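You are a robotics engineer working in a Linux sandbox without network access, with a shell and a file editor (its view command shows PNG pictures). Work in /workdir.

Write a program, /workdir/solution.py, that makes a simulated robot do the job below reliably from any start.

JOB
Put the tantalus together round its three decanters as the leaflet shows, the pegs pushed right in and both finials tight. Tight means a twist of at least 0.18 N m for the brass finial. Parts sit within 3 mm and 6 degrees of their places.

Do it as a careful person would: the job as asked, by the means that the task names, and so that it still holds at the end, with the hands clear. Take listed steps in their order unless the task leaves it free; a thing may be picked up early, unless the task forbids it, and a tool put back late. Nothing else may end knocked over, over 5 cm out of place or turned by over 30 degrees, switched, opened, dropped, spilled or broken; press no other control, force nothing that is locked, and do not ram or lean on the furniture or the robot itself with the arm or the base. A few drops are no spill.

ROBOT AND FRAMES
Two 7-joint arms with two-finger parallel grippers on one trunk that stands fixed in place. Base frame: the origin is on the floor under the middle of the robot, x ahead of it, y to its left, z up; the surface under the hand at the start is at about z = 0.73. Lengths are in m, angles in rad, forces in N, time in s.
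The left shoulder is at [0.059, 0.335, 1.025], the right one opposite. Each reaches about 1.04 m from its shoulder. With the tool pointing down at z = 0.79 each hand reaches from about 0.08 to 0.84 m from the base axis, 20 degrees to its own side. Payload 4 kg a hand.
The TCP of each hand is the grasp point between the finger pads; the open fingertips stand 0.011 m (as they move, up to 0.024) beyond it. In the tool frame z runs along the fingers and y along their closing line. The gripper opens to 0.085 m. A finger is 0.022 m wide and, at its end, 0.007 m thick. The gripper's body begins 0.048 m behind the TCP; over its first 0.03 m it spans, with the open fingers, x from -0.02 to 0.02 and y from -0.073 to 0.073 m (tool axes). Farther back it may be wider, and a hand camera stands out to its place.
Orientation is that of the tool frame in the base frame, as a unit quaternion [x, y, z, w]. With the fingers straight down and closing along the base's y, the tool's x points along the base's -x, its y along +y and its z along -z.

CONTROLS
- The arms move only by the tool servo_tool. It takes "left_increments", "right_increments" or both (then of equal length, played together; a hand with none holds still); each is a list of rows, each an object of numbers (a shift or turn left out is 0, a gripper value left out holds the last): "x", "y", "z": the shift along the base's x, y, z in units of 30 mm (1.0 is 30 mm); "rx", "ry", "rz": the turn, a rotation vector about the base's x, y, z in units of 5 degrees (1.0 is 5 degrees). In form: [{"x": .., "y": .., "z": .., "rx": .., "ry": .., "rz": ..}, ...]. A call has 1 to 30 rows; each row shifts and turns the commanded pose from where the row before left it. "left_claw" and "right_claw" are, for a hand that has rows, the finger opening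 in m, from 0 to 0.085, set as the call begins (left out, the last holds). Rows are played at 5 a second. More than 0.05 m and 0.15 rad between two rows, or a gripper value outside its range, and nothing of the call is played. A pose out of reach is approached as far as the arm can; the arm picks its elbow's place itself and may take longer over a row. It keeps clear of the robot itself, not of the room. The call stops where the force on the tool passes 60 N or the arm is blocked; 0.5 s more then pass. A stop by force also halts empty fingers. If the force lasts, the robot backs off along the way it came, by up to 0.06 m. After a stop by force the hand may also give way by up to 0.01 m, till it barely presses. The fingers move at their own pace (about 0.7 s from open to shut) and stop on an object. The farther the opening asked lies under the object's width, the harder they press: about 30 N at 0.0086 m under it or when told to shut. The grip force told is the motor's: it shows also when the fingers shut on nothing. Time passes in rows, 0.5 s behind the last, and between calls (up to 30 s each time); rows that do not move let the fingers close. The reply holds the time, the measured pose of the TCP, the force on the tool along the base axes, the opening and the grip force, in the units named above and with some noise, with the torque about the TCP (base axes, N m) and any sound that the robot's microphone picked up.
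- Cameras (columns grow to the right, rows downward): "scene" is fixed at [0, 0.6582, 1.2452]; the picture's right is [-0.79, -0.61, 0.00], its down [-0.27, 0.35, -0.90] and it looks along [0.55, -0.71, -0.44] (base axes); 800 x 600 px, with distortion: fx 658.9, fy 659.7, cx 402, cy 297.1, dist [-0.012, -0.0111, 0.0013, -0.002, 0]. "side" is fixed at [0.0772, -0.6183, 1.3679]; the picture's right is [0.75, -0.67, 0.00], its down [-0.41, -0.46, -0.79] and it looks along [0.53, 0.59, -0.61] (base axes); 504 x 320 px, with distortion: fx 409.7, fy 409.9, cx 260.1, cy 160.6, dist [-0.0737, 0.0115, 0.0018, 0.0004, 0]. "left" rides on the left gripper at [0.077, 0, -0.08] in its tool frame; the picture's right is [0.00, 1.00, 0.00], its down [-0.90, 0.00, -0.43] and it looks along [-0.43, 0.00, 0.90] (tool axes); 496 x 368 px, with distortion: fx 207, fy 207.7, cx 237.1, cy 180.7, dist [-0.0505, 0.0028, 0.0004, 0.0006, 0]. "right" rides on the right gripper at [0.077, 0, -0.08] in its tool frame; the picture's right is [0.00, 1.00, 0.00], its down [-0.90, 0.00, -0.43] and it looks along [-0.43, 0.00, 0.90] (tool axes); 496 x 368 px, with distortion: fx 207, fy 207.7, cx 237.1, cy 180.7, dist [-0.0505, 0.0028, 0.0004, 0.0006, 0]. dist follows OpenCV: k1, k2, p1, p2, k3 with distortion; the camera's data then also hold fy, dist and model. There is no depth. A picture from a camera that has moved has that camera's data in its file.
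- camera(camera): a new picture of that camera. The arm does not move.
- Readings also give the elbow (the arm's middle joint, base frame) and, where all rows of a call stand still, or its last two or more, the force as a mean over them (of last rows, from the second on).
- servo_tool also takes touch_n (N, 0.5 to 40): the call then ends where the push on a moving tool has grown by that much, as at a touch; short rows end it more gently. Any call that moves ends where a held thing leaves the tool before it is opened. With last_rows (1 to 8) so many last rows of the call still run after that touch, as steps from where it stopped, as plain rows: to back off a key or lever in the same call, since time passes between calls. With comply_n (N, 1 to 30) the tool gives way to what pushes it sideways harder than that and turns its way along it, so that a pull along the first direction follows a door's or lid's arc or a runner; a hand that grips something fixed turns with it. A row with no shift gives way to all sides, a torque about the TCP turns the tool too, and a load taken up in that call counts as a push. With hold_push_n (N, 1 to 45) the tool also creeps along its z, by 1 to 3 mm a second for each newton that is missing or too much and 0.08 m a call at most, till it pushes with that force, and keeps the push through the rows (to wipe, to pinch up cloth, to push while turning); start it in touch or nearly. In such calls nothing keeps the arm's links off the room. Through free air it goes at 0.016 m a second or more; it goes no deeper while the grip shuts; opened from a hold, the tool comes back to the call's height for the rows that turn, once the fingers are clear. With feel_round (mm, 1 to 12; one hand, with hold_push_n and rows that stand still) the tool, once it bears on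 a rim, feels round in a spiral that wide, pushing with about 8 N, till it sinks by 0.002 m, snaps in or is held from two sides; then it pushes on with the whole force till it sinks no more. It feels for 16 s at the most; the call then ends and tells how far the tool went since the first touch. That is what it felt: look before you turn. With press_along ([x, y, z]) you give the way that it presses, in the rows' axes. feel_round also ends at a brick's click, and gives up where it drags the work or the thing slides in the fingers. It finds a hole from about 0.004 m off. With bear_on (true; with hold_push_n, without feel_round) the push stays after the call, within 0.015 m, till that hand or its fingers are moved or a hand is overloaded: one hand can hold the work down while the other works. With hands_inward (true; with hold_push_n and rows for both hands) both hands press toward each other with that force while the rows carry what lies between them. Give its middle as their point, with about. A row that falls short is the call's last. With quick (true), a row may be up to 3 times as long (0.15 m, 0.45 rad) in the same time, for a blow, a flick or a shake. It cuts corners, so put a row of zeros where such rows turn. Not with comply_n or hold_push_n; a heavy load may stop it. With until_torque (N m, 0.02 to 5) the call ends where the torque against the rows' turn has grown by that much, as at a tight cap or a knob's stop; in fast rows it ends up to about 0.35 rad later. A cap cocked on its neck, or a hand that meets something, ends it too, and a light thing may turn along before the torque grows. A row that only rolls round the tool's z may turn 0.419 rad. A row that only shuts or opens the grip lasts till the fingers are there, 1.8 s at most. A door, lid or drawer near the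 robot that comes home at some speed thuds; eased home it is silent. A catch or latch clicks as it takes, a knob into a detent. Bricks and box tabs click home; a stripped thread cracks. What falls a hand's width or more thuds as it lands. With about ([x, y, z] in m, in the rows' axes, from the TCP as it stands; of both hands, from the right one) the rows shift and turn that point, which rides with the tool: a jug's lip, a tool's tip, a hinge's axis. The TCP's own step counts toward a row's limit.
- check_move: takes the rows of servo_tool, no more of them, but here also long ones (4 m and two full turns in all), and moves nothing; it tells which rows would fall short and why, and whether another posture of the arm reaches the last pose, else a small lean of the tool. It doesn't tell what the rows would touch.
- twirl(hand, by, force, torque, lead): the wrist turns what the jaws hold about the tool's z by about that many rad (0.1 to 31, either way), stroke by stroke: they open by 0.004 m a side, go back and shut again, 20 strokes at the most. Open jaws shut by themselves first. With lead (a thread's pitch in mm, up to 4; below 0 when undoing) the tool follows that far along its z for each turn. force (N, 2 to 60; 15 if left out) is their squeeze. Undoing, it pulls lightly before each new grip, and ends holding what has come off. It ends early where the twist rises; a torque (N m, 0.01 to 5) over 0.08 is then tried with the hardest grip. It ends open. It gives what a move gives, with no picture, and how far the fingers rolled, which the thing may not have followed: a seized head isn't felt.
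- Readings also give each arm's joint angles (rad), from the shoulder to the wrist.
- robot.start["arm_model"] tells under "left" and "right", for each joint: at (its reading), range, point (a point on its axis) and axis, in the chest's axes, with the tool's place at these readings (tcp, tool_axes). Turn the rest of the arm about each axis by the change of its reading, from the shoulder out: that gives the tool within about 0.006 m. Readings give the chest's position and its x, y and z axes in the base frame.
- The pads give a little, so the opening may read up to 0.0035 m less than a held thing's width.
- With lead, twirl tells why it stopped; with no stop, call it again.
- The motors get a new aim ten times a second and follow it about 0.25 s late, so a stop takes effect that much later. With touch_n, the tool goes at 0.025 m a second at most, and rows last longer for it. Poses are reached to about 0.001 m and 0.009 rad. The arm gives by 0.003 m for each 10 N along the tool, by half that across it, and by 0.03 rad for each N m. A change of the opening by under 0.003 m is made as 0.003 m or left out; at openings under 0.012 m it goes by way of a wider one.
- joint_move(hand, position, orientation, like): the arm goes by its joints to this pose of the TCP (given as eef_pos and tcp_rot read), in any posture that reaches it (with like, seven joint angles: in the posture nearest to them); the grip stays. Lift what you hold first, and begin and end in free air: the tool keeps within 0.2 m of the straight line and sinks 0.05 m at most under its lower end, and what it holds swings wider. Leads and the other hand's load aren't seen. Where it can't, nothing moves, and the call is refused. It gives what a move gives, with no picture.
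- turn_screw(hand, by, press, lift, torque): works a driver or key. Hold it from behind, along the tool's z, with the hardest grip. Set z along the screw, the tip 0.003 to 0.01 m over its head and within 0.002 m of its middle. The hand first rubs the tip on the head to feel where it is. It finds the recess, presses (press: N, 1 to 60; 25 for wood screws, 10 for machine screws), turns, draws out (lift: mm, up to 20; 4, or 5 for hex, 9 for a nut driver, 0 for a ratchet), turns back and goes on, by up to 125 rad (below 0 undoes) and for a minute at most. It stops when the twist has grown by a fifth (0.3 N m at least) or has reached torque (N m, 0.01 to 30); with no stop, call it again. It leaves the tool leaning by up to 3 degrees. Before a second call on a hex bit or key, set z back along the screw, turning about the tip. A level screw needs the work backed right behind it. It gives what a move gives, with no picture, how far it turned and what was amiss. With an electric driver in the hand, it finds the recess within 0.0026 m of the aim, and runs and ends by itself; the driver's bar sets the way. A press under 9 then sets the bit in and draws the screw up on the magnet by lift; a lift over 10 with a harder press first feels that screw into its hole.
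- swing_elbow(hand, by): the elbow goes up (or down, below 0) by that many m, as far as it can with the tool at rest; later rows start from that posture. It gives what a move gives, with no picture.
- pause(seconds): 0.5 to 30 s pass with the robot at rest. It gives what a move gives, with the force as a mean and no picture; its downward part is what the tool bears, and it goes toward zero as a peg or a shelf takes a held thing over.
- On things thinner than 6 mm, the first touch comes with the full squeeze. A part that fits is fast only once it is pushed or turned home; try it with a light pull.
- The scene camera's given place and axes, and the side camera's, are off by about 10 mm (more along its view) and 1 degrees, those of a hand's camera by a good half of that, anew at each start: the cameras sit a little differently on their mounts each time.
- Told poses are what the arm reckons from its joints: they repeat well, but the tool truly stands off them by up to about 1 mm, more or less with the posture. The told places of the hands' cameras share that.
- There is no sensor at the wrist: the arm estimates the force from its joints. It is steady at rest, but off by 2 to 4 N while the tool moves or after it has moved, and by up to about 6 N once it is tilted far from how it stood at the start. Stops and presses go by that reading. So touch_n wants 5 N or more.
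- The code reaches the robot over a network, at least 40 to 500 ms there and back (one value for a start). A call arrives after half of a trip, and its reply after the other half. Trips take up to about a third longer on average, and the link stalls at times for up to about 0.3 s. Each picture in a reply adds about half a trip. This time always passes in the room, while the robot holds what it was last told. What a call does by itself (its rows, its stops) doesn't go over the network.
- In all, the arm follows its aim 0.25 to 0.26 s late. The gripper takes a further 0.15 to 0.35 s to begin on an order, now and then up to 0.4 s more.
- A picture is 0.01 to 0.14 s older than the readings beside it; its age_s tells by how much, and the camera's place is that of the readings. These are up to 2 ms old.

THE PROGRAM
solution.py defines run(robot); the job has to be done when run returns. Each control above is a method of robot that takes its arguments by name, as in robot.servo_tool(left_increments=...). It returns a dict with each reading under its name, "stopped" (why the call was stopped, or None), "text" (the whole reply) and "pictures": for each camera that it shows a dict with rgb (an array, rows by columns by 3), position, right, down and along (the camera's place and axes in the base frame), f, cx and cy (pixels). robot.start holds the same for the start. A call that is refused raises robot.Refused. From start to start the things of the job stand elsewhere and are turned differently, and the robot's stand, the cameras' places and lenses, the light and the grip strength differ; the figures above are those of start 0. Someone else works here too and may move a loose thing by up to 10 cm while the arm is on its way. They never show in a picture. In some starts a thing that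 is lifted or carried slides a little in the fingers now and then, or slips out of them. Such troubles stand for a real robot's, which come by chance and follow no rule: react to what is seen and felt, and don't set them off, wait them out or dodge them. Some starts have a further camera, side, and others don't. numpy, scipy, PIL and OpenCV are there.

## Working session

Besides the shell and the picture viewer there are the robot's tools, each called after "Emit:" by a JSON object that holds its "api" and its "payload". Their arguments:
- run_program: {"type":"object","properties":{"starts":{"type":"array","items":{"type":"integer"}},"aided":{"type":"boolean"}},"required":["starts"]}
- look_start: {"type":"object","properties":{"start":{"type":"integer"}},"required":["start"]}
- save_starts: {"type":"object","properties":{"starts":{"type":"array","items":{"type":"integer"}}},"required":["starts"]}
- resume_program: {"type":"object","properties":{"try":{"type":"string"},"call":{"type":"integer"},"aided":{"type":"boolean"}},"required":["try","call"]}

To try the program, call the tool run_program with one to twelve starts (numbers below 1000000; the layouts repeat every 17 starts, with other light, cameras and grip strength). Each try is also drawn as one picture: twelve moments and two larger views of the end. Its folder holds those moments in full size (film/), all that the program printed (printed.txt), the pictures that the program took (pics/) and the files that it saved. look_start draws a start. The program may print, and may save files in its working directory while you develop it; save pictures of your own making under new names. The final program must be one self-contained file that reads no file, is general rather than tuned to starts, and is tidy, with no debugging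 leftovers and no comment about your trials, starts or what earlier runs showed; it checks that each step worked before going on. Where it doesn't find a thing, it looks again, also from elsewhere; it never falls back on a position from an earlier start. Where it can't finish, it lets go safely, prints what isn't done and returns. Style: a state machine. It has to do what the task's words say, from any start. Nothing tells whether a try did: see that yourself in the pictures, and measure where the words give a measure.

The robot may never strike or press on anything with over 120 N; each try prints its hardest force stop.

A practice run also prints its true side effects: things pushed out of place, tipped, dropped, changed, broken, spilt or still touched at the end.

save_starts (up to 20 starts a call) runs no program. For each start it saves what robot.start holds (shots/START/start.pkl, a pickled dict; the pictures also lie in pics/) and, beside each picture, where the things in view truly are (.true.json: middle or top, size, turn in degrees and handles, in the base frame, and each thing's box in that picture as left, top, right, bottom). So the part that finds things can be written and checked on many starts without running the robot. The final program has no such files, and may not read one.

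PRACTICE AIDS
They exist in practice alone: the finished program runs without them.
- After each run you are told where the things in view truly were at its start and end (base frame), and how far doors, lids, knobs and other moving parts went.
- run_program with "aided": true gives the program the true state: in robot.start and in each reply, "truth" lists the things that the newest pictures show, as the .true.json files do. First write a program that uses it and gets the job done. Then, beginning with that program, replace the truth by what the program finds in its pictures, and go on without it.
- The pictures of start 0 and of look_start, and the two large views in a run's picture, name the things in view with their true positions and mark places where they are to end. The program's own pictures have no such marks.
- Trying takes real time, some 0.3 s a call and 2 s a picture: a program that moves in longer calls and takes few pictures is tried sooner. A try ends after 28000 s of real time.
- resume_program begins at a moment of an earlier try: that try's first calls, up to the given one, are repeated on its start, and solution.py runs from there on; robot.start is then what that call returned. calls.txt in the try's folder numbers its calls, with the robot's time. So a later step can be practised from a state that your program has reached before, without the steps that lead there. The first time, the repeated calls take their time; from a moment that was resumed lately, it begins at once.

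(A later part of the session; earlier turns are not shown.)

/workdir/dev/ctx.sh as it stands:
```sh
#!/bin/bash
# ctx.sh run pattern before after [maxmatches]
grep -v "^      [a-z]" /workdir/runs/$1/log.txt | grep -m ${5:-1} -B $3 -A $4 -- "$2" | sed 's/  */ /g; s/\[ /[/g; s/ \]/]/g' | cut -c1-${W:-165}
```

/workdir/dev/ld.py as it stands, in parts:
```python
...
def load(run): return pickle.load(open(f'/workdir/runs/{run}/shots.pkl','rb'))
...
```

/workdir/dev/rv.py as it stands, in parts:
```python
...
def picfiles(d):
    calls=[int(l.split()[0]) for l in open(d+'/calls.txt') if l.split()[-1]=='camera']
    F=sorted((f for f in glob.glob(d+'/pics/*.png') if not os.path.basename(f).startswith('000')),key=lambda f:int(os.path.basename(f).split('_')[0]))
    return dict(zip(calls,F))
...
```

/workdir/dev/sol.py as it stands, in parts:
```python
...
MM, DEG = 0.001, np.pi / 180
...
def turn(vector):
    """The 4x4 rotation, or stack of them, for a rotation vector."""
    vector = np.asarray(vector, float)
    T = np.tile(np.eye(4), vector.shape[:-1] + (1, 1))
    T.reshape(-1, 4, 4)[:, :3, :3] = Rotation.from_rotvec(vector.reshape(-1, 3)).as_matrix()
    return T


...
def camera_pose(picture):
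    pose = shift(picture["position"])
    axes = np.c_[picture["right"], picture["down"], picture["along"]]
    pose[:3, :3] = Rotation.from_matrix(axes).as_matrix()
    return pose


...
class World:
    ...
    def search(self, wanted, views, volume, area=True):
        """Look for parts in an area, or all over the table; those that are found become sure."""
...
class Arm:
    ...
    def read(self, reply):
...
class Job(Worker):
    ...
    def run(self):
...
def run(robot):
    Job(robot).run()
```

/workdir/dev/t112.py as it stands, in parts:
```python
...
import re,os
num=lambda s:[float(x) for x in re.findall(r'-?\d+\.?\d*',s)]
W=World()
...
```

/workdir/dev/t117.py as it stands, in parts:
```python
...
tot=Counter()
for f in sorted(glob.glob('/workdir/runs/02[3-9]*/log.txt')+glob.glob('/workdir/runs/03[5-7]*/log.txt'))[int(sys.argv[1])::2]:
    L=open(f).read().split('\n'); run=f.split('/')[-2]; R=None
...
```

Emit:
{"api": "run_program", "payload": {"starts": [117,118,119,120,121,122,123,124,125]}}

```text
start 117: the program ran to its end; ended at 2099 s after 1129 calls; force stops 0; side effects: none; picture: runs/038_start117/film.png
truly, at the start (base frame, m): tantalus plinth middle [0.597, -0.144, 0.747], turned -92.0 degrees; green decanter middle [0.782, 0.098, 0.797], turned -168.0 degrees; green stopper middle [0.613, 0.087, 0.756], turned 59.0 degrees; red decanter middle [0.493, 0.061, 0.797], turned 91.0 degrees; red stopper middle [0.469, 0.158, 0.756], turned 43.0 degrees; blue decanter middle [0.691, 0.122, 0.797], turned 114.0 degrees; blue stopper middle [0.572, 0.15, 0.756], turned 78.0 degrees; locking bar middle [0.713, -0.175, 0.759], turned -91.0 degrees; end post middle [0.578, -0.377, 0.753], turned 81.0 degrees; brass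 peg middle [0.435, -0.132, 0.746], turned 90.0 degrees; end post middle [0.677, -0.483, 0.753], turned 114.0 degrees; brass peg middle [0.435, -0.188, 0.746], turned 90.0 degrees; brass finial middle [0.413, -0.249, 0.743], turned 71.0 degrees; brass finial middle [0.485, -0.275, 0.743], turned 16.0 degrees
truly, at the end (base frame, m): tantalus plinth middle [0.595, -0.149, 0.747], turned -100.0 degrees; green decanter middle [0.608, -0.077, 0.817], turned -161.0 degrees; green stopper middle [0.608, -0.077, 0.893], turned 66.0 degrees; red decanter middle [0.596, -0.148, 0.817], turned 84.0 degrees; red stopper middle [0.596, -0.148, 0.893], turned 43.0 degrees; blue decanter middle [0.584, -0.22, 0.817], turned 119.0 degrees; blue stopper middle [0.584, -0.22, 0.893], turned 84.0 degrees; locking bar middle [0.596, -0.149, 0.952], turned -100.0 degrees; end post middle [0.616, -0.023, 0.842], turned 80.0 degrees; brass peg middle [0.597, -0.019, 0.749], turned 80.0 degrees; end post middle [0.573, -0.275, 0.842], turned 79.0 degrees; brass peg middle [0.554, -0.271, 0.749], turned 80.0 degrees; brass finial middle [0.573, -0.275, 0.95], turned 49.0 degrees; brass finial middle [0.616, -0.023, 0.95], turned 2.0 degrees; top end middle [0.553, 0.615, 0.752], turned -90.0 degrees
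finials: the finial does not hang where it seems to
finials: the finial is not where it was
The tantalus is together.

start 118: the program ran to its end; ended at 2181 s after 1111 calls; force stops 0; side effects: none; picture: runs/038_start118/film.png
truly, at the start (base frame, m): tantalus plinth middle [0.615, -0.058, 0.747], turned -91.0 degrees; green decanter middle [0.854, 0.224, 0.797], turned -128.0 degrees; green stopper middle [0.788, 0.132, 0.756], turned -148.0 degrees; red decanter middle [0.556, 0.18, 0.797], turned 83.0 degrees; red stopper middle [0.759, 0.208, 0.756], turned -39.0 degrees; blue decanter middle [0.668, 0.166, 0.797], turned -124.0 degrees; blue stopper middle [0.448, 0.024, 0.756], turned -30.0 degrees; locking bar middle [0.772, -0.065, 0.759], turned -78.0 degrees; end post middle [0.561, -0.248, 0.753], turned 92.0 degrees; brass peg middle [0.485, -0.032, 0.746], turned 90.0 degrees; end post middle [0.733, -0.366, 0.753], turned 112.0 degrees; brass peg middle [0.485, -0.088, 0.746], turned 90.0 degrees; brass finial middle [0.441, -0.173, 0.743], turned 28.0 degrees; brass finial middle [0.431, -0.335, 0.743], turned 48.0 degrees
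truly, at the end (base frame, m): tantalus plinth middle [0.591, -0.085, 0.747], turned -86.0 degrees; green decanter middle [0.587, -0.012, 0.817], turned -155.0 degrees; green stopper middle [0.587, -0.012, 0.893], turned 158.0 degrees; red decanter middle [0.59, -0.085, 0.817], turned 72.0 degrees; red stopper middle [0.59, -0.085, 0.893], turned -35.0 degrees; blue decanter middle [0.596, -0.157, 0.817], turned -120.0 degrees; blue stopper middle [0.596, -0.157, 0.893], turned 146.0 degrees; locking bar middle [0.592, -0.084, 0.952], turned -86.0 degrees; end post middle [0.582, 0.043, 0.842], turned 93.0 degrees; brass peg middle [0.562, 0.042, 0.749], turned 93.0 degrees; end post middle [0.599, -0.212, 0.843], turned 93.0 degrees; brass peg middle [0.579, -0.214, 0.749], turned 93.0 degrees; brass finial middle [0.582, 0.043, 0.95], turned 11.0 degrees; brass finial middle [0.599, -0.212, 0.95], turned 44.0 degrees; top end middle [0.603, 0.715, 0.752], turned -90.0 degrees
pegs: the blue stopper is not where it was
decanters: the green decanter is not seen in its place
The tantalus is together.

start 119: the program ran to its end; ended at 2188 s after 1184 calls; force stops 0; side effects: none; picture: runs/038_start119/film.png
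truly, at the start (base frame, m): tantalus plinth middle [0.528, -0.004, 0.747], turned -93.0 degrees; green decanter middle [0.776, 0.291, 0.797], turned 141.0 degrees; green stopper middle [0.478, 0.292, 0.756], turned -23.0 degrees; red decanter middle [0.447, 0.221, 0.797], turned 5.0 degrees; red stopper middle [0.435, 0.129, 0.756], turned 125.0 degrees; blue decanter middle [0.587, 0.226, 0.797], turned 90.0 degrees; blue stopper middle [0.38, 0.078, 0.756], turned 15.0 degrees; locking bar middle [0.679, -0.031, 0.759], turned -90.0 degrees; end post middle [0.481, -0.217, 0.753], turned 81.0 degrees; brass peg middle [0.385, 0.018, 0.746], turned 90.0 degrees; end post middle [0.597, -0.295, 0.753], turned 86.0 degrees; brass peg middle [0.385, -0.038, 0.746], turned 90.0 degrees; brass finial middle [0.336, -0.087, 0.743], turned -168.0 degrees; brass finial middle [0.397, -0.115, 0.743], turned -85.0 degrees
truly, at the end (base frame, m): tantalus plinth middle [0.548, 0.001, 0.747], turned -98.0 degrees; green decanter middle [0.558, 0.072, 0.817], turned -122.0 degrees; green stopper middle [0.558, 0.071, 0.893], turned -17.0 degrees; red decanter middle [0.548, 0.001, 0.817], turned 12.0 degrees; red stopper middle [0.549, 0.002, 0.893], turned 134.0 degrees; blue decanter middle [0.538, -0.071, 0.817], turned 83.0 degrees; blue stopper middle [0.538, -0.071, 0.893], turned 23.0 degrees; locking bar middle [0.548, 0.001, 0.952], turned 83.0 degrees; end post middle [0.564, 0.128, 0.842], turned 81.0 degrees; brass peg middle [0.544, 0.13, 0.749], turned 82.0 degrees; end post middle [0.53, -0.126, 0.842], turned 82.0 degrees; brass peg middle [0.511, -0.123, 0.749], turned 82.0 degrees; brass finial middle [0.564, 0.128, 0.95], turned -173.0 degrees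; brass finial middle [0.53, -0.126, 0.95], turned -108.0 degrees; top end middle [0.503, 0.765, 0.752], turned -90.0 degrees
make_room: the bar is not where it was
The tantalus is together.

start 120: the program ran to its end; ended at 3205 s after 1631 calls; force stops 0; side effects: none; picture: runs/038_start120/film.png
truly, at the start (base frame, m): tantalus plinth middle [0.691, -0.058, 0.747], turned -99.0 degrees; green decanter middle [0.796, 0.202, 0.797], turned 63.0 degrees; green stopper middle [0.463, -0.196, 0.756], turned -20.0 degrees; red decanter middle [0.578, 0.232, 0.797], turned 134.0 degrees; red stopper middle [0.566, 0.009, 0.756], turned -45.0 degrees; blue decanter middle [0.697, 0.248, 0.797], turned 11.0 degrees; blue stopper middle [0.484, 0.259, 0.756], turned -13.0 degrees; locking bar middle [0.81, -0.019, 0.759], turned 90.0 degrees; end post middle [0.678, -0.25, 0.753], turned 90.0 degrees; brass peg middle [0.535, -0.032, 0.746], turned 90.0 degrees; end post middle [0.617, -0.358, 0.753], turned 113.0 degrees; brass peg middle [0.535, -0.088, 0.746], turned 90.0 degrees; brass finial middle [0.579, -0.149, 0.743], turned -124.0 degrees; brass finial middle [0.482, -0.31, 0.743], turned -9.0 degrees
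truly, at the end (base frame, m): tantalus plinth middle [0.633, -0.085, 0.747], turned -88.0 degrees; green decanter middle [0.63, -0.013, 0.817], turned 10.0 degrees; green stopper middle [0.63, -0.013, 0.893], turned -144.0 degrees; red decanter middle [0.632, -0.085, 0.817], turned 108.0 degrees; red stopper middle [0.632, -0.085, 0.893], turned -39.0 degrees; blue decanter middle [0.635, -0.156, 0.817], turned 11.0 degrees; blue stopper middle [0.635, -0.156, 0.893], turned -13.0 degrees; locking bar middle [0.634, -0.085, 0.952], turned 92.0 degrees; end post middle [0.629, 0.043, 0.842], turned 91.0 degrees; brass peg middle [0.617, -0.213, 0.749], turned 91.0 degrees; end post middle [0.637, -0.213, 0.842], turned 91.0 degrees; brass peg middle [0.609, 0.043, 0.749], turned 91.0 degrees; brass finial middle [0.629, 0.043, 0.95], turned -123.0 degrees; brass finial middle [0.637, -0.213, 0.95], turned -45.0 degrees
pegs: the green stopper is not where it was
decanters: the left wrist has folded over on the way
decanters: the left wrist has folded over on the way
decanters: the left wrist has folded over on the way
decanters: the left wrist has folded over on the way
decanters: the right wrist has folded over on the way
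decanters: there is no clear path for the right hand
finials: the finial slipped out of the fingers
finials: the hands don't get at the finial
The tantalus is together.

start 121: the program ran to its end; ended at 2099 s after 1133 calls; force stops 0; side effects: none; picture: runs/038_start121/film.png
truly, at the start (base frame, m): tantalus plinth middle [0.565, -0.16, 0.747], turned -89.0 degrees; green decanter middle [0.818, 0.119, 0.797], turned -86.0 degrees; green stopper middle [0.451, -0.256, 0.756], turned 5.0 degrees; red decanter middle [0.507, 0.079, 0.797], turned 80.0 degrees; red stopper middle [0.395, -0.078, 0.756], turned 0.0 degrees; blue decanter middle [0.659, 0.125, 0.797], turned -114.0 degrees; blue stopper middle [0.595, 0.051, 0.756], turned -176.0 degrees; locking bar middle [0.698, -0.117, 0.759], turned 77.0 degrees; end post middle [0.512, -0.355, 0.753], turned 89.0 degrees; brass peg middle [0.435, -0.132, 0.746], turned 90.0 degrees; end post middle [0.527, -0.461, 0.753], turned 110.0 degrees; brass peg middle [0.435, -0.188, 0.746], turned 90.0 degrees; brass finial middle [0.398, -0.266, 0.743], turned -107.0 degrees; brass finial middle [0.359, -0.398, 0.743], turned 140.0 degrees
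truly, at the end (base frame, m): tantalus plinth middle [0.587, -0.159, 0.747], turned -99.0 degrees; green decanter middle [0.599, -0.087, 0.817], turned -50.0 degrees; green stopper middle [0.599, -0.087, 0.893], turned 11.0 degrees; red decanter middle [0.588, -0.158, 0.817], turned 85.0 degrees; red stopper middle [0.589, -0.158, 0.893], turned 4.0 degrees; blue decanter middle [0.575, -0.231, 0.817], turned -108.0 degrees; blue stopper middle [0.575, -0.231, 0.893], turned -170.0 degrees; locking bar middle [0.588, -0.159, 0.952], turned 81.0 degrees; end post middle [0.608, -0.033, 0.842], turned 80.0 degrees; brass peg middle [0.588, -0.029, 0.749], turned 80.0 degrees; end post middle [0.567, -0.285, 0.842], turned 80.0 degrees; brass peg middle [0.547, -0.282, 0.749], turned 80.0 degrees; brass finial middle [0.608, -0.033, 0.95], turned -119.0 degrees; brass finial middle [0.567, -0.285, 0.95], turned 108.0 degrees; top end middle [0.553, 0.615, 0.752], turned -90.0 degrees
posts: the post is not where it was
decanters: there is no clear path for the right hand
The tantalus is together.

start 122: the program ran to its end; ended at 2071 s after 1090 calls; force stops 0; side effects: none; picture: runs/038_start122/film.png
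truly, at the start (base frame, m): tantalus plinth middle [0.525, -0.08, 0.747], turned -92.0 degrees; green decanter middle [0.731, 0.13, 0.797], turned 108.0 degrees; green stopper middle [0.308, 0.171, 0.756], turned -114.0 degrees; red decanter middle [0.459, 0.15, 0.797], turned 112.0 degrees; red stopper middle [0.573, 0.235, 0.756], turned 173.0 degrees; blue decanter middle [0.63, 0.147, 0.797], turned 25.0 degrees; blue stopper middle [0.51, 0.266, 0.756], turned -32.0 degrees; locking bar middle [0.677, -0.079, 0.759], turned -83.0 degrees; end post middle [0.576, -0.278, 0.753], turned 95.0 degrees; brass peg middle [0.385, -0.032, 0.746], turned 90.0 degrees; end post middle [0.5, -0.379, 0.753], turned 94.0 degrees; brass peg middle [0.385, -0.088, 0.746], turned 90.0 degrees; brass finial middle [0.356, -0.248, 0.743], turned 165.0 degrees; brass finial middle [0.426, -0.285, 0.743], turned 67.0 degrees; tantalus leaflet middle [0.844, -0.175, 0.863], turned -92.0 degrees
truly, at the end (base frame, m): tantalus plinth middle [0.538, -0.083, 0.747], turned -99.0 degrees; green decanter middle [0.55, -0.012, 0.817], turned 145.0 degrees; green stopper middle [0.55, -0.012, 0.893], turned -76.0 degrees; red decanter middle [0.538, -0.082, 0.817], turned 148.0 degrees; red stopper middle [0.538, -0.082, 0.893], turned 179.0 degrees; blue decanter middle [0.527, -0.153, 0.817], turned 30.0 degrees; blue stopper middle [0.527, -0.153, 0.893], turned -29.0 degrees; locking bar middle [0.538, -0.083, 0.952], turned -99.0 degrees; end post middle [0.558, 0.044, 0.842], turned 80.0 degrees; brass peg middle [0.539, 0.047, 0.749], turned 80.0 degrees; end post middle [0.518, -0.209, 0.842], turned 80.0 degrees; brass peg middle [0.499, -0.206, 0.749], turned 81.0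 degrees; brass finial middle [0.518, -0.209, 0.95], turned 160.0 degrees; brass finial middle [0.558, 0.044, 0.95], turned 56.0 degrees; top end middle [0.503, 0.715, 0.752], turned -90.0 degrees
make_room: the bar is not where it was
posts: joint_move was refused: it found no way there; nothing moved
recover: joint_move was refused: it found no way there; nothing moved
decanters: there is no clear path for the right hand
The tantalus is together.

start 123: the program ran to its end; ended at 4907 s after 2524 calls; force stops 0; side effects: tan finial on the floor; picture: runs/038_start123/film.png
truly, at the start (base frame, m): tantalus plinth middle [0.695, -0.033, 0.747], turned -92.0 degrees; green decanter middle [0.839, 0.194, 0.797], turned -107.0 degrees; green stopper middle [0.611, 0.195, 0.756], turned 36.0 degrees; red decanter middle [0.693, 0.196, 0.797], turned -116.0 degrees; red stopper middle [0.555, -0.102, 0.756], turned -47.0 degrees; blue decanter middle [0.715, 0.291, 0.797], turned 98.0 degrees; blue stopper middle [0.473, 0.292, 0.756], turned -85.0 degrees; locking bar middle [0.8, -0.03, 0.759], turned -91.0 degrees; end post middle [0.624, -0.241, 0.753], turned 93.0 degrees; brass peg middle [0.535, 0.018, 0.746], turned 90.0 degrees; end post middle [0.699, -0.337, 0.753], turned 77.0 degrees; brass peg middle [0.535, -0.038, 0.746], turned 90.0 degrees; brass finial middle [0.477, -0.174, 0.743], turned 116.0 degrees; brass finial middle [0.536, -0.34, 0.743], turned -31.0 degrees
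truly, at the end (base frame, m): tantalus plinth middle [0.646, -0.036, 0.747], turned -88.0 degrees; green decanter middle [0.645, 0.036, 0.817], turned -106.0 degrees; green stopper middle [0.645, 0.036, 0.893], turned 36.0 degrees; red decanter middle [0.645, -0.037, 0.817], turned -118.0 degrees; red stopper middle [0.645, -0.037, 0.893], turned -37.0 degrees; blue decanter middle [0.647, -0.107, 0.817], turned 98.0 degrees; blue stopper middle [0.647, -0.107, 0.893], turned 38.0 degrees; locking bar middle [0.646, -0.037, 0.952], turned -88.0 degrees; end post middle [0.642, 0.092, 0.842], turned 90.0 degrees; brass peg middle [0.622, 0.091, 0.749], turned 91.0 degrees; end post middle [0.649, -0.164, 0.842], turned 91.0 degrees; brass peg middle [0.629, -0.165, 0.749], turned 91.0 degrees; brass finial middle [0.642, 0.092, 0.95], turned -152.0 degrees; brass finial middle [0.128, -0.302, 0.012], turned 151.0 degrees
posts: the post is not seen in its place
finials: the finial slipped out of the fingers
finials: the hands don't get at the finial
survey: not found: finial
survey: not found: finial
survey: not found: finial
survey: not found: finial
survey: not found: finial
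survey: not found: finial
survey: not found: finial
survey: not found: finial
survey: not found: finial
survey: not found: finial
survey: not found: finial
Not done: 1 of the finials

start 124: the program ran to its end; ended at 2088 s after 1136 calls; force stops 0; side effects: none; picture: runs/038_start124/film.png
truly, at the start (base frame, m): tantalus plinth middle [0.664, -0.071, 0.747], turned -90.0 degrees; green decanter middle [0.715, 0.146, 0.797], turned 8.0 degrees; green stopper middle [0.542, 0.039, 0.756], turned -131.0 degrees; red decanter middle [0.599, 0.237, 0.797], turned 122.0 degrees; red stopper middle [0.589, 0.137, 0.756], turned 46.0 degrees; blue decanter middle [0.775, 0.23, 0.797], turned 95.0 degrees; blue stopper middle [0.476, 0.032, 0.756], turned 112.0 degrees; locking bar middle [0.78, -0.089, 0.759], turned -87.0 degrees; end post middle [0.715, -0.282, 0.753], turned 96.0 degrees; brass peg middle [0.535, -0.032, 0.746], turned 90.0 degrees; end post middle [0.675, -0.376, 0.753], turned 95.0 degrees; brass peg middle [0.535, -0.088, 0.746], turned 90.0 degrees; brass finial middle [0.481, -0.182, 0.743], turned 59.0 degrees; brass finial middle [0.533, -0.351, 0.743], turned -12.0 degrees
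truly, at the end (base frame, m): tantalus plinth middle [0.635, -0.08, 0.747], turned -87.0 degrees; green decanter middle [0.631, -0.008, 0.817], turned 60.0 degrees; green stopper middle [0.631, -0.008, 0.893], turned -142.0 degrees; red decanter middle [0.635, -0.08, 0.817], turned 110.0 degrees; red stopper middle [0.635, -0.08, 0.893], turned 50.0 degrees; blue decanter middle [0.64, -0.152, 0.817], turned 39.0 degrees; blue stopper middle [0.64, -0.152, 0.893], turned 116.0 degrees; locking bar middle [0.635, -0.081, 0.952], turned 93.0 degrees; end post middle [0.627, 0.047, 0.842], turned 93.0 degrees; brass peg middle [0.607, 0.046, 0.749], turned 93.0 degrees; end post middle [0.642, -0.208, 0.842], turned 92.0 degrees; brass peg middle [0.622, -0.209, 0.749], turned 92.0 degrees; brass finial middle [0.627, 0.047, 0.95], turned 42.0 degrees; brass finial middle [0.642, -0.208, 0.95], turned -24.0 degrees
posts: the post slipped out of the fingers
The tantalus is together.

start 125: the program ran to its end; ended at 3022 s after 1780 calls; force stops 0; side effects: none; picture: runs/038_start125/film.png
truly, at the start (base frame, m): tantalus plinth middle [0.695, -0.074, 0.747], turned -95.0 degrees; green decanter middle [0.838, 0.151, 0.797], turned 3.0 degrees; green stopper middle [0.567, 0.028, 0.756], turned 137.0 degrees; red decanter middle [0.596, 0.211, 0.797], turned 145.0 degrees; red stopper middle [0.459, 0.238, 0.756], turned 116.0 degrees; blue decanter middle [0.722, 0.17, 0.797], turned 95.0 degrees; blue stopper middle [0.593, 0.135, 0.756], turned -86.0 degrees; locking bar middle [0.825, -0.053, 0.759], turned -103.0 degrees; end post middle [0.732, -0.276, 0.753], turned 90.0 degrees; brass peg middle [0.535, -0.032, 0.746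], turned 90.0 degrees; end post middle [0.714, -0.368, 0.753], turned 96.0 degrees; brass peg middle [0.535, -0.088, 0.746], turned 90.0 degrees; brass finial middle [0.538, -0.291, 0.743], turned -63.0 degrees; brass finial middle [0.519, -0.386, 0.743], turned 177.0 degrees
truly, at the end (base frame, m): tantalus plinth middle [0.623, -0.085, 0.747], turned -89.0 degrees; green decanter middle [0.621, -0.014, 0.817], turned 4.0 degrees; green stopper middle [0.622, -0.013, 0.893], turned 140.0 degrees; red decanter middle [0.623, -0.086, 0.817], turned 132.0 degrees; red stopper middle [0.624, -0.085, 0.893], turned 116.0 degrees; blue decanter middle [0.624, -0.156, 0.817], turned 95.0 degrees; blue stopper middle [0.624, -0.156, 0.893], turned -130.0 degrees; locking bar middle [0.623, -0.085, 0.952], turned -89.0 degrees; end post middle [0.624, -0.213, 0.842], turned 90.0 degrees; brass peg middle [0.601, 0.043, 0.749], turned 91.0 degrees; end post middle [0.621, 0.043, 0.842], turned 90.0 degrees; brass peg middle [0.604, -0.213, 0.749], turned 89.0 degrees; brass finial middle [0.621, 0.043, 0.95], turned -92.0 degrees; brass finial middle [0.624, -0.213, 0.95], turned 159.0 degrees
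posts: the post does not go in
posts: the post slipped out of the fingers
move_plinth: the hands don't get at the peg
move_plinth: the plinth is not where it was
The tantalus is together.
```

```bash
cd /workdir/dev && cat pv.py ua.py pz.py | cut -c1-240; python3 - <<'E'
L=[l.split() for l in open('/workdir/runs/038_start123/calls.txt')]
tw=[i for i,l in enumerate(L) if l[-1]=='twirl']
print([(L[i][0],L[i][1]) for i in tw])
i=tw[-1]
print(' '.join(f"{l[0]}:{ {'servo_tool':'s','camera':'CAM','check_move':'k'}.get(l[-1],l[-1])}{float(l[1])-float(L[k+i-1][1]):.0f}" for k,l in enumerate(L[i:i+130])))
E
```

```text
from rv import *
d=glob.glob('/workdir/runs/'+sys.argv[1])[0]; P=picfiles(d); ims=[]
for n in map(int,sys.argv[2:]):
    k=min(P,key=lambda c:abs(c-n)); im=(255*(cv2.imread(P[k])/255)**0.7).astype(np.uint8); cv2.putText(im,str(k),(4,14),0,0.5,(255,255,255)); ims.append(im)
tile(ims,min(3,len(ims)))
"""views of unaided runs, with mounts from a replayed survey"""
from sv import *
_m=pickle.load(open('/tmp/fin.pkl','rb'))[0]['views'][0]; CAMT=inv(_m[3])@_m[2]
@functools.cache
def calib(run):
    f=f'/tmp/calib_{run}.pkl'
    if not os.path.exists(f):
        j=Replay(run); j.slots=[]
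        try: j.survey()
        except Setback as e: print(run,e)
        pickle.dump((j.M,j.lights),open(f,'wb'))
    return pickle.load(open(f,'rb'))
def uview(run,n,width=0.044):
    M,L=calib(run); f=picfiles('/workdir/runs/'+run)[n]; h='left' if 'left' in f else 'right'
    p=json.load(open(f[:-4]+'.json')); p['rgb']=cv2.imread(f)[...,::-1]
    p0=json.load(open(f'/workdir/runs/{run}/pics/000_{h}.json')) if os.path.exists(f'/workdir/runs/{run}/pics/000_{h}.json') else None
    v=View(p,M[h],camera_pose(p)@inv(CAMT),width); v.sort_colours(L[h]); v.n=n; return v
def ontable(v,px,z=0.013):
    pose=v.pose; d=pose[:3,:3]@np.r_[(np.array(px)-v.centre)/v.focal,1]; return pose[:3,3]+d*(TABLE+z-pose[2,3])/d[2]
def pic(v,part,pose,half=30,sc=5,text=''):
    im=canvas(v,sc,0.6); t=Trace(v,part.shape,pose,[],3)
    if len(t.local):
        o,wt=t.match(1.0); ok=(wt>0.2)&(abs(o)<0.9); dots(im,t.pixels[ok],sc,(0,255,0)); dots(im,t.pixels[~ok],sc,(255,0,255))
    im=crop(im,v,apply(pose,part.shape.middle)[0],half,sc).copy(); cv2.putText(im,text,(4,14),0,0.5,(255,255,255)); return im
from rv import *
d=glob.glob('/workdir/runs/'+sys.argv[1])[0]; P=picfiles(d); ims=[]
x0,y0,w,h=map(int,sys.argv[2].split(','))
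for n in map(int,sys.argv[3:]):
    k=min(P,key=lambda c:abs(c-n)); im=(255*(cv2.imread(P[k])/255)**0.7).astype(np.uint8)[y0:y0+h,x0:x0+w]; im=cv2.resize(im,None,fx=300/w,fy=300/w,interpolation=cv2.INTER_CUBIC); cv2.putText(im,str(k),(4,14),0,0.5,(255,255,255)); ims.appen
tile(ims,min(5,len(ims)))
[('1344', '2434.6'), ('1357', '2514.0'), ('1358', '2572.4'), ('1359', '2627.1')]
1359:twirl55 1360:s2 1361:s2 1362:k0 1363:s4 1364:k0 1365:k0 1366:s3 1367:CAM0 1368:s2 1369:s2 1370:s2 1371:s2 1372:s4 1373:CAM0 1374:s2 1375:s2 1376:s2 1377:s2 1378:s2 1379:s2 1380:k0 1381:s3 1382:s2 1383:k0 1384:s3 1385:k0 1386:s3 1387:CAM0 1388:k1 1389:s7 1390:s2 1391:CAM0 1392:k1 1393:s4 1394:CAM0 1395:k1 1396:s3 1397:CAM0 1398:k4 1399:s3 1400:k0 1401:s5 1402:CAM0 1403:k1 1404:s3 1405:CAM0 1406:k1 1407:s4 1408:CAM0 1409:k1 1410:s4 1411:CAM0 1412:swing_elbow5 1413:k0 1414:s7 1415:s1 1416:CAM0 1417:k1 1418:s2 1419:CAM0 1420:swing_elbow3 1421:k0 1422:s4 1423:CAM0 1424:k0 1425:s3 1426:CAM0 1427:k0 1428:s4 1429:CAM0 1430:k0 1431:s4 1432:CAM0 1433:k1 1434:s7 1435:k0 1436:s3 1437:CAM0 1438:swing_elbow1 1439:k0 1440:s2 1441:CAM0 1442:swing_elbow2 1443:k0 1444:s4 1445:CAM0 1446:k1 1447:s3 1448:CAM0 1449:k0 1450:s4 1451:CAM0 1452:k1 1453:s4 1454:CAM0 1455:k3 1456:s7 1457:s3 1458:CAM0 1459:k1 1460:s7 1461:s3 1462:CAM0 1463:swing_elbow2 1464:k0 1465:s4 1466:CAM0 1467:k1 1468:s6 1469:CAM0 1470:k1 1471:s4 1472:k0 1473:s4 1474:CAM0 1475:k1 1476:s5 1477:CAM0 1478:k1 1479:s5 1480:CAM0 1481:swing_elbow2 1482:k0 1483:s3 1484:CAM0 1485:k7 1486:s7 1487:s2 1488:CAM0
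```

```bash
cd /workdir/dev && python3 pv.py 038_start123 1387 1402 1411 1426 1445 1467
```

```text
(no output)
```

View /workdir/view/a.png

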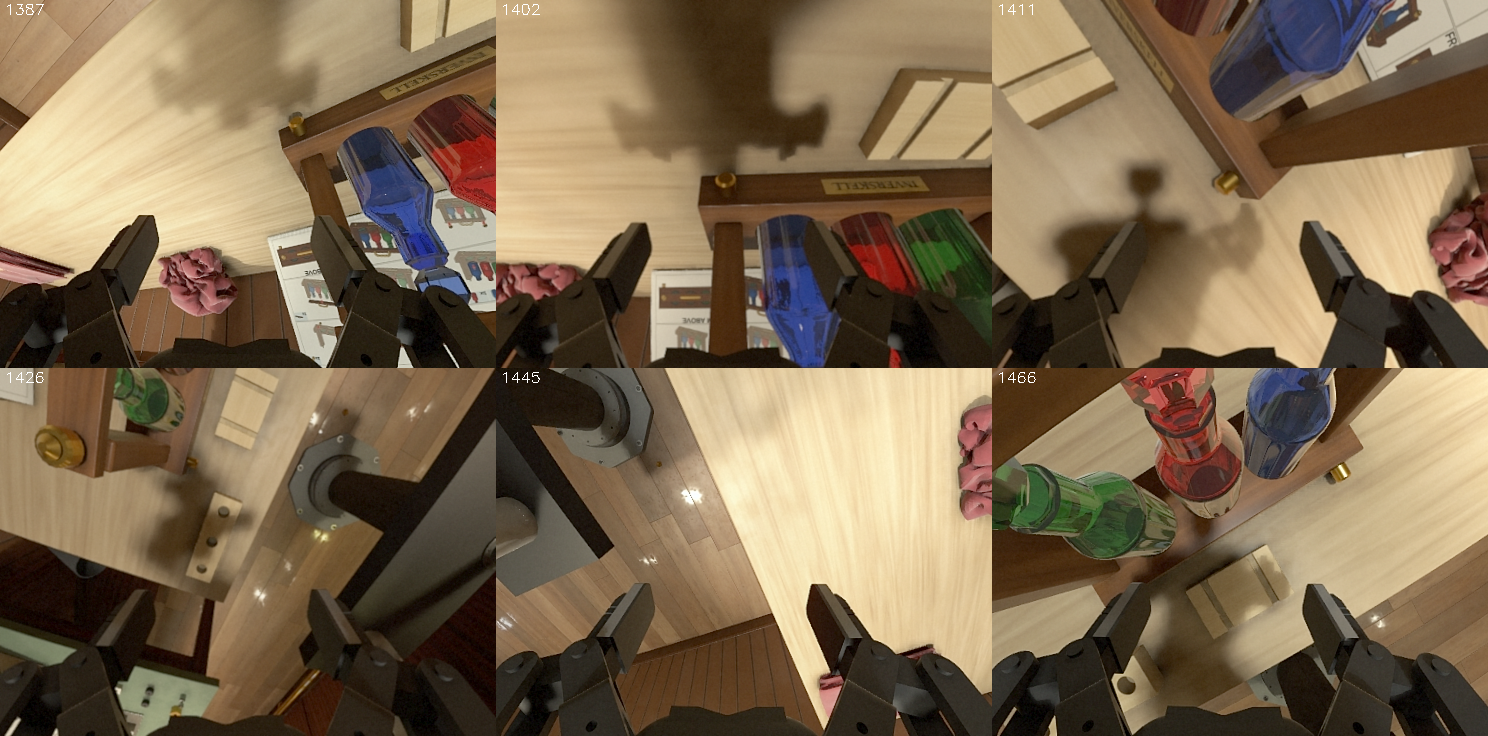

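```bash
cd /workdir/dev && cat > t118.py <<'E'
from rv import *
import re
num=lambda s:[float(x) for x in re.findall(r'-?\d+\.?\d*',s)]
for f in sorted(glob.glob('/workdir/runs/02[0-9]*/log.txt')+glob.glob('/workdir/runs/03[5-7]*/log.txt')):
    L=open(f).read().split('\n'); run=f.split('/')[-2]
    for i,l in enumerate(L):
        m=re.search(r'SETBACK the (\w+ stopper|finial|peg) slipped',l)
        if not m: continue
        tk=[x for x in L[:i] if ' take ' in x][-1]; v=num(tk.split('[',1)[1])
        st=[x for x in L[i-3:i] if 'STOPPED' in x]; row=re.search(r'row (\d+)',st[0])[1] if st and 'row' in st[0] else '-'
        ins=any(' insert' in x or 'feed' in x for x in L[L.index(tk):i])
        k=next((k for k in range(i,len(L)) if 'SEEK' in L[k]),None)
        g=next((x for x in L[k:k+6] if ' go ' in x),None) if k else None
        nx=next((x for x in L[i:] if f' take {m[1]}' in x),None)
        print(run[1:],m[1][-7:],'ins' if ins else '', 'row',row,np.int_(v[:3]),'>',np.int_(v[6:9]),'at',np.int_(num(g.split('[')[1])[:2]) if g else '','next',np.int_(num(nx.split('[')[1])[:5]) if nx else 'none')
E
python3 t118.py | sed 's/  */ /g'
```

```text
20_start0 stopper row 5 [ 551 -303 778] > [567 -4 915] at next [ 522 -347 758 0 -10]
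20_start12 finial row 5 [ 476 -390 757] > [511 53 964] at next [ 465 -352 751 0 63]
20_start12 finial row 7 [ 405 -305 754] > [512 53 964] at next [ 307 -455 756 0 -15]
21_start14 stopper ins row 20 [ 356 -270 778] > [562 100 915] at [563 354] next [502 302 778 0 -15]
21_start15 finial row 6 [ 550 -480 757] > [616 -16 964] at [ 562 -394] next [ 489 -541 759 0 0]
21_start15 finial row 12 [ 534 -404 753] > [ 419 -298 758] at [ 414 -301] next none
22_start20 stopper row 7 [510 268 778] > [ 536 -152 915] at [471 149] next [419 164 756 0 5]
22_start20 finial row 9 [ 550 -316 757] > [ 527 -209 964] at [ 465 -266] next [ 448 -228 761 -5 -14]
22_start23 finial row 5 [ 630 -214 966] > [ 511 -291 754] at [ 555 -214] next [ 619 -227 954 0 -94]
22_start23 finial row 13 [ 616 -220 955] > [ 539 -297 752] at [ 550 -144] next none
22_start25 finial row 8 [ 491 -318 757] > [ 615 -208 964] at [ 483 -229] next [ 536 -261 759 10 -35]
24_start26 peg row 5 [ 404 -592 756] > [ 451 -114 756] at [ 386 -557] next [ 389 -600 758 0 -6]
24_start29 peg row 5 [ 287 -138 762] > [ 422 -207 764] at [ 334 -138] next [ 283 -139 761 0 -20]
24_start32 peg row 5 [ 386 -132 761] > [534 -13 763] at [ 434 -131] next [ 385 -132 761 0 -20]
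24_start37 stopper row 6 [307 172 778] > [551 -10 915] at [347 85] next none
25_start19 stopper row 4 [536 120 778] > [591 -80 915] at [523 66] next [497 59 757 0 -25]
25_start26 stopper row 7 [443 174 778] > [ 535 -330 778] at [432 39] next [478 66 754 0 -45]
25_start39 finial ins row 4 [ 625 -215 976] > [ 625 -215 966] at [ 518 -202] next [549 -4 775 -31 -27]
27_start49 finial row 5 [ 414 -615 759] > [ 572 -275 966] at [ 412 -615] next [ 415 -615 761 0 0]
27_start50 finial row 4 [ 430 -335 757] > [ 588 -220 964] at [ 467 -309] next [ 498 -250 759 0 0]
29_start60 stopper row 5 [442 172 778] > [ 565 -330 778] at [440 74] next [440 124 778 0 0]
35_start107 peg row 5 [486 -32 761] > [551 35 763] at [535 -32] next [485 -32 761 0 -20]
35_start115 stopper row 4 [ 564 -287 778] > [602 -64 915] at [ 552 -220] next [ 653 -237 753 0 56]
37_start109 finial row 7 [ 418 -154 757] > [538 43 963] at [419 -47] next none
37_start69 finial row 5 [ 579 -149 757] > [ 550 -360 757] at [ 580 -148] next [ 486 -313 756 0 15]
```

```bash
cd /workdir/dev && cat > cl.py <<'E'
import sys
L=[l.split() for l in open(f'/workdir/runs/{sys.argv[1]}/calls.txt')]
print('twirls',[L[i][0] for i,l in enumerate(L) if l[-1]=='twirl'],'joint',[l[0] for l in L if l[-1]=='joint_move'])
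if len(sys.argv)>2:
    from rv import *
    P=picfiles('/workdir/runs/'+sys.argv[1]); out=[]
    for n,f in P.items():
        if int(sys.argv[2])<=n<=int(sys.argv[3]):
            h='left' if 'left' in f else 'right'; C=camera_pose(json.load(open(f[:-4]+'.json')))
            T=C@turn(X*-0.4451)@np.eye(4); z=C[:3,2]*0.903-C[:3,1]*0.43; x=-C[:3,2]*0.43-C[:3,1]*0.903
            out.append(f"{n}{h[0]}{np.int_((C[:3,3]-0.077*x+0.08*z)/MM)}".replace('  ',' ').replace('[ ','['))
    print(' '.join(out))
E
python3 cl.py 038_start117 880 1129
```

```text
twirls ['1040', '1053', '1054', '1055', '1095', '1109', '1110', '1111'] joint ['145']
884r[562 -84 1039] 887r[532 -252 1038] 890r[594 -154 1018] 895r[595 -152 1018] 898r[595 -152 1019] 906r[595 -151 987] 909r[592 -170 1039] 913r[519 119 814] 919r[519 120 759] 928r[618 -26 1007] 931r[616 -23 1008] 944r[519 60 789] 951r[519 60 814] 958r[519 60 816] 965l[518 59 910] 968l[518 59 910] 971l[520 60 910] 974l[520 60 909] 979l[486 101 823] 983l[487 100 823] 986l[490 100 823] 989l[490 103 821] 996r[488 101 812] 1001r[487 101 756] 1010r[617 -22 1004] 1015r[617 -21 1004] 1024r[617 -21 1004] 1029r[617 -21 1003] 1032r[617 -21 1004] 1042r[618 -19 1023] 1061r[564 -495 811] 1065r[566 -494 757] 1074r[573 -276 1005] 1076r[573 -278 1005] 1084r[573 -278 1005] 1097r[573 -276 1024] 1116r[597 -148 1045] 1121r[598 -149 1045] 1124r[596 -148 1047] 1127r[595 -149 1046]
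```

```bash
cd /workdir/dev && python3 pz.py 038_start117 160,150,160,160 913 919 928 931 944 951 958 979 996 1010
```

```text
(no output)
```

View /workdir/view/a.png

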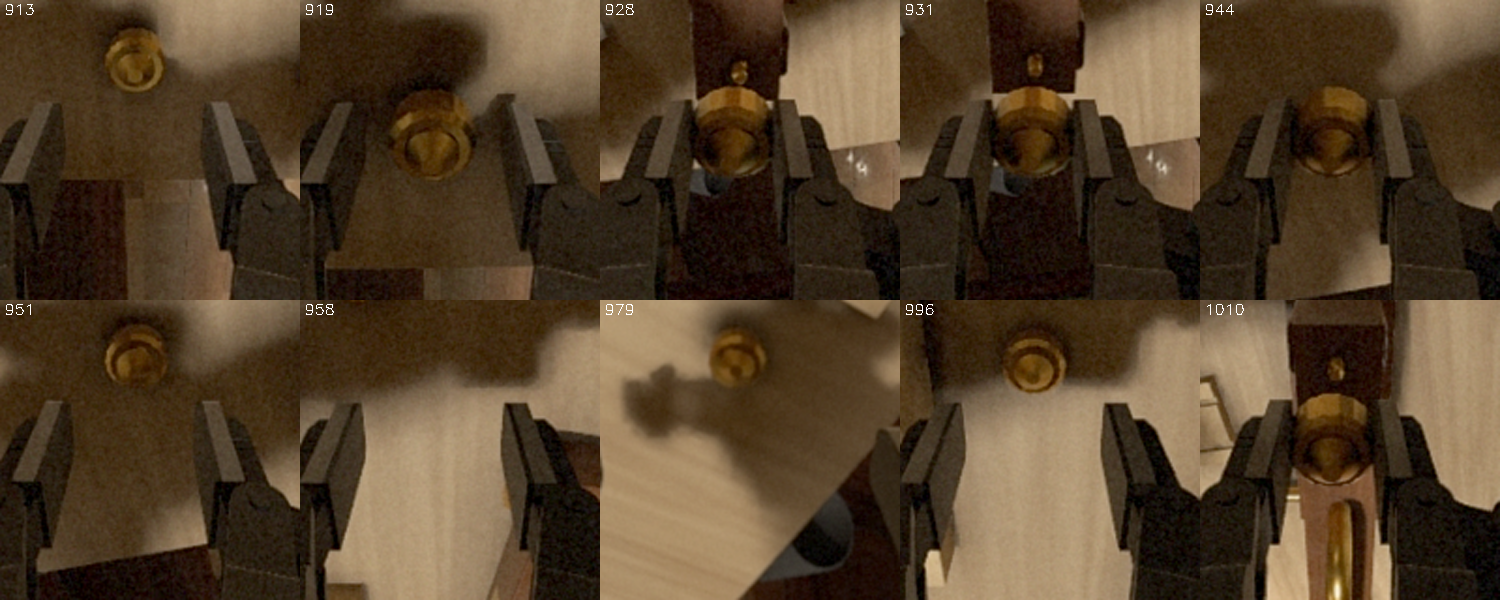

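```bash
cd /workdir/dev && sed -n '931,943p;1015,1024p' ../runs/038_start117/calls.txt | tr '\n' ';'; echo; for r in ../runs/03[567]*; do echo -n "$(basename $r): "; sed -n '/FINIALS/,$p' $r/log.txt | grep -A1 " lower " | grep -v "^--" | sed 's/  */ /g' | python3 -c "
import sys,re
L=sys.stdin.read().strip().split('\n'); num=lambda s:[float(x) for x in re.findall(r'-?\d+\.?\d*',s)]
print(' '.join(f\"{num(b.split('->')[1])[2]:.1f}/{num(b.split('F')[1])[2]-num(a.split('F')[1])[2]:.0f}\" for a,b in zip(L[::2],L[1::2]) if '->' in b))"; done; grep -n "'lower'" hook.py | cut -c1-300
```

```text
931 1440.5 s camera;932 1442.1 s servo_tool;933 1443.3 s servo_tool;934 1444.5 s servo_tool;935 1445.7 s servo_tool;936 1448.3 s servo_tool;937 1450.1 s servo_tool;938 1451.3 s servo_tool;939 1452.5 s servo_tool;940 1454.1 s servo_tool;941 1455.9 s servo_tool;942 1456.1 s check_move;943 1460.1 s servo_tool;1015 1569.6 s camera;1016 1571.7 s servo_tool;1017 1572.9 s servo_tool;1018 1574.1 s servo_tool;1019 1575.3 s servo_tool;1020 1577.9 s servo_tool;1021 1579.4 s servo_tool;1022 1580.6 s servo_tool;1023 1582.2 s servo_tool;1024 1582.3 s camera;
035_start103: 0.3/3 1.4/0 3.9/1 0.1/1 4.9/2 -0.3/2 -0.0/0 -0.9/2 2.5/-2 -3.8/4 0.8/-2
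035_start107: 1.2/1 0.1/0 -0.9/0 4.1/0 -0.9/7 -0.9/5
035_start109: -0.5/2 4.5/2 -0.7/3 4.1/0 -0.9/-1 4.4/2 -1.2/2 5.4/1 0.4/2 5.5/2 0.3/3 5.4/1 0.5/3 5.3/1 0.5/3 5.3/1 0.7/3 5.7/0 0.6/2 5.9/2 0.8/3 5.9/1 0.9/2 5.7/3 0.7/-0 6.0/0 0.6/3 6.1/3 -1.0/3 -1.2/7 3.6/2 -1.3/5 -1.3/1 0.1/2 -0.2/3
035_start115: -0.5/1 -0.4/2 4.1/1 -0.8/0 4.4/1 -0.6/0 4.4/1 -0.5/0 4.4/1 -0.3/0 3.9/-1 -0.1/0 -0.2/-1 -0.6/0 4.3/0 -0.5/-0 4.6/1 -0.5/2 4.4/-0 -0.2/1 -0.3/0
036_start68: 0.4/2 0.5/1 -0.8/-0 4.1/1 -0.5/1 4.6/1 -0.4/-0 4.9/-1 -0.2/0 0.3/2
036_start69: 
036_start75: -0.0/0 -0.4/-2 -1.0/0 -0.8/0
036_start81: 0.2/1 0.2/2 0.3/2 0.3/2
037_start109: 
037_start52: 0.3/1 -0.0/1 5.0/1 0.3/0 0.1/1 0.4/1 0.2/0
037_start69: -0.1/-0 -0.0/2 0.2/0 0.2/1 -0.5/1 -0.6/2 -0.0/2
037_start70: -0.5/2 0.1/1 -0.3/1 -0.1/2 0.1/2
56:_traced('lower', lambda s, arm, goal: f'F {arm.force}', lambda s, r, arm, goal: f'{between(goal, arm.pose) / _MD} F {arm.force}')
```

```bash
cd /workdir/dev && grep -l "folded over" ../runs/*/printed.txt | cut -d/ -f3 | tr '\n' ' '; echo; for r in $(grep -l "folded over" ../runs/02[4-9]*/log.txt ../runs/03*/log.txt | cut -d/ -f3 | head -4); do W=175 bash ctx.sh $r "folded over" 5 0 | grep " go \| take \|SWING"; echo; done; python3 cl.py 038_start120; grep -c "no clear path" ../runs/02[4-9]*/printed.txt ../runs/03*/printed.txt | grep -v ":0" | cut -d/ -f3,4 | sed 's/\/printed.txt//' | tr '\n' ' '
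```

```text
026_start45 027_start52 028_start62 030_start106 031_start113 038_start120 
 549 860 take green decanter left [791. 148. 860. 0. 60. 195.] -> [587. -21. 880. -0. 60. 193.] 
 551 874 go l [745 136 887 0 60 195] n4 14s twist 268/320 bend 0.73 q [1.134, 1.115, 1.042, 1.686, 0.445, -0.031, -1.536]

 548 1000 take green decanter left [785. 199. 860. 0. -60. 15.] -> [618. -14. 880. 0. -60. 18.] 
 550 1015 go l [738 187 888 0 -60 15] n4 15s twist 127/147 bend 0.71 q [1.175, 1.274, 1.323, 1.801, 1.007, -0.346, 0.927]

 541 816 go l [430 470 1050 0 0 80] n2 8s twist 65/60 bend 1.33 q [-0.651, 0.243, -0.368, 1.583, 0.091, 1.335, 2.012]
 542 816 take green decanter left [791. 148. 860. -0. 60. 195.] -> [587. -21. 880. 0. 60. 193.] 
 544 825 go l [745 134 888 0 60 195] n3 9s twist 262/319 bend 0.73 q [1.136, 1.115, 1.038, 1.679, 0.335, -0.021, -1.424]

twirls ['1392', '1406', '1407', '1408', '1550', '1567', '1568', '1569'] joint ['661', '670', '679', '732', '742', '1555']
025_start38:1 028_start57:1 029_start66:1 030_start101:1 031_start110:2 031_start113:1 038_start120:1 038_start121:1 038_start122:1 
```

```bash
cd /workdir/dev && python3 cl.py 038_start122 150 330; python3 - <<'E'
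L=[l.split() for l in open('/workdir/runs/038_start122/calls.txt')]
J=[i for i,l in enumerate(L) if 'joint_move' in l]
print([L[i] for i in J])
i=J[0]-14
print(' '.join(f"{l[0]}:{ {'servo_tool':'s','camera':'CAM','check_move':'k'}.get(l[3],l[3])}{float(l[1])-float(L[k+i-1][1]):.0f}" for k,l in enumerate(L[i:i+32])))
E
grep -l "joint_move was refused" ../runs/*/printed.txt | cut -d/ -f3
```

```text
twirls ['954', '970', '971', '972', '1051', '1068', '1069', '1070'] joint ['191', '1057']
150r[579 -277 761] 159r[521 48 887] 164r[519 49 886] 169r[519 48 886] 181r[520 48 847] 184r[470 50 870] 197r[500 -379 817] 203r[498 -378 762] 212r[655 -44 792] 220r[655 -44 817] 226l[654 -16 812] 230l[654 -39 763] 239l[509 -206 884] 244l[509 -206 885] 255l[510 -206 845] 258l[460 -204 869] 261l[524 -43 831] 271l[549 -49 830] 278r[459 149 922] 284r[459 149 866] 289r[550 -374 896] 296r[550 -374 922] 302l[629 180 913] 304l[629 152 866] 314l[385 -369 897] 324l[384 -340 909] 330r[316 -32 812]
[['191', '349.8', 's', 'joint_move'], ['1057', '1850.0', 's', 'joint_move']]
177:s1 178:s3 179:s2 180:s1 181:CAM0 182:s2 183:s2 184:CAM0 185:k2 186:s6 187:s2 188:s2 189:s2 190:s2 191:joint_move12 192:k0 193:s2 194:k2 195:k0 196:s4 197:CAM0 198:s2 199:s1 200:s1 201:s1 202:s3 203:CAM0 204:s2 205:s1 206:s1 207:s1 208:s2
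025_start38
030_start101
038_start122
```

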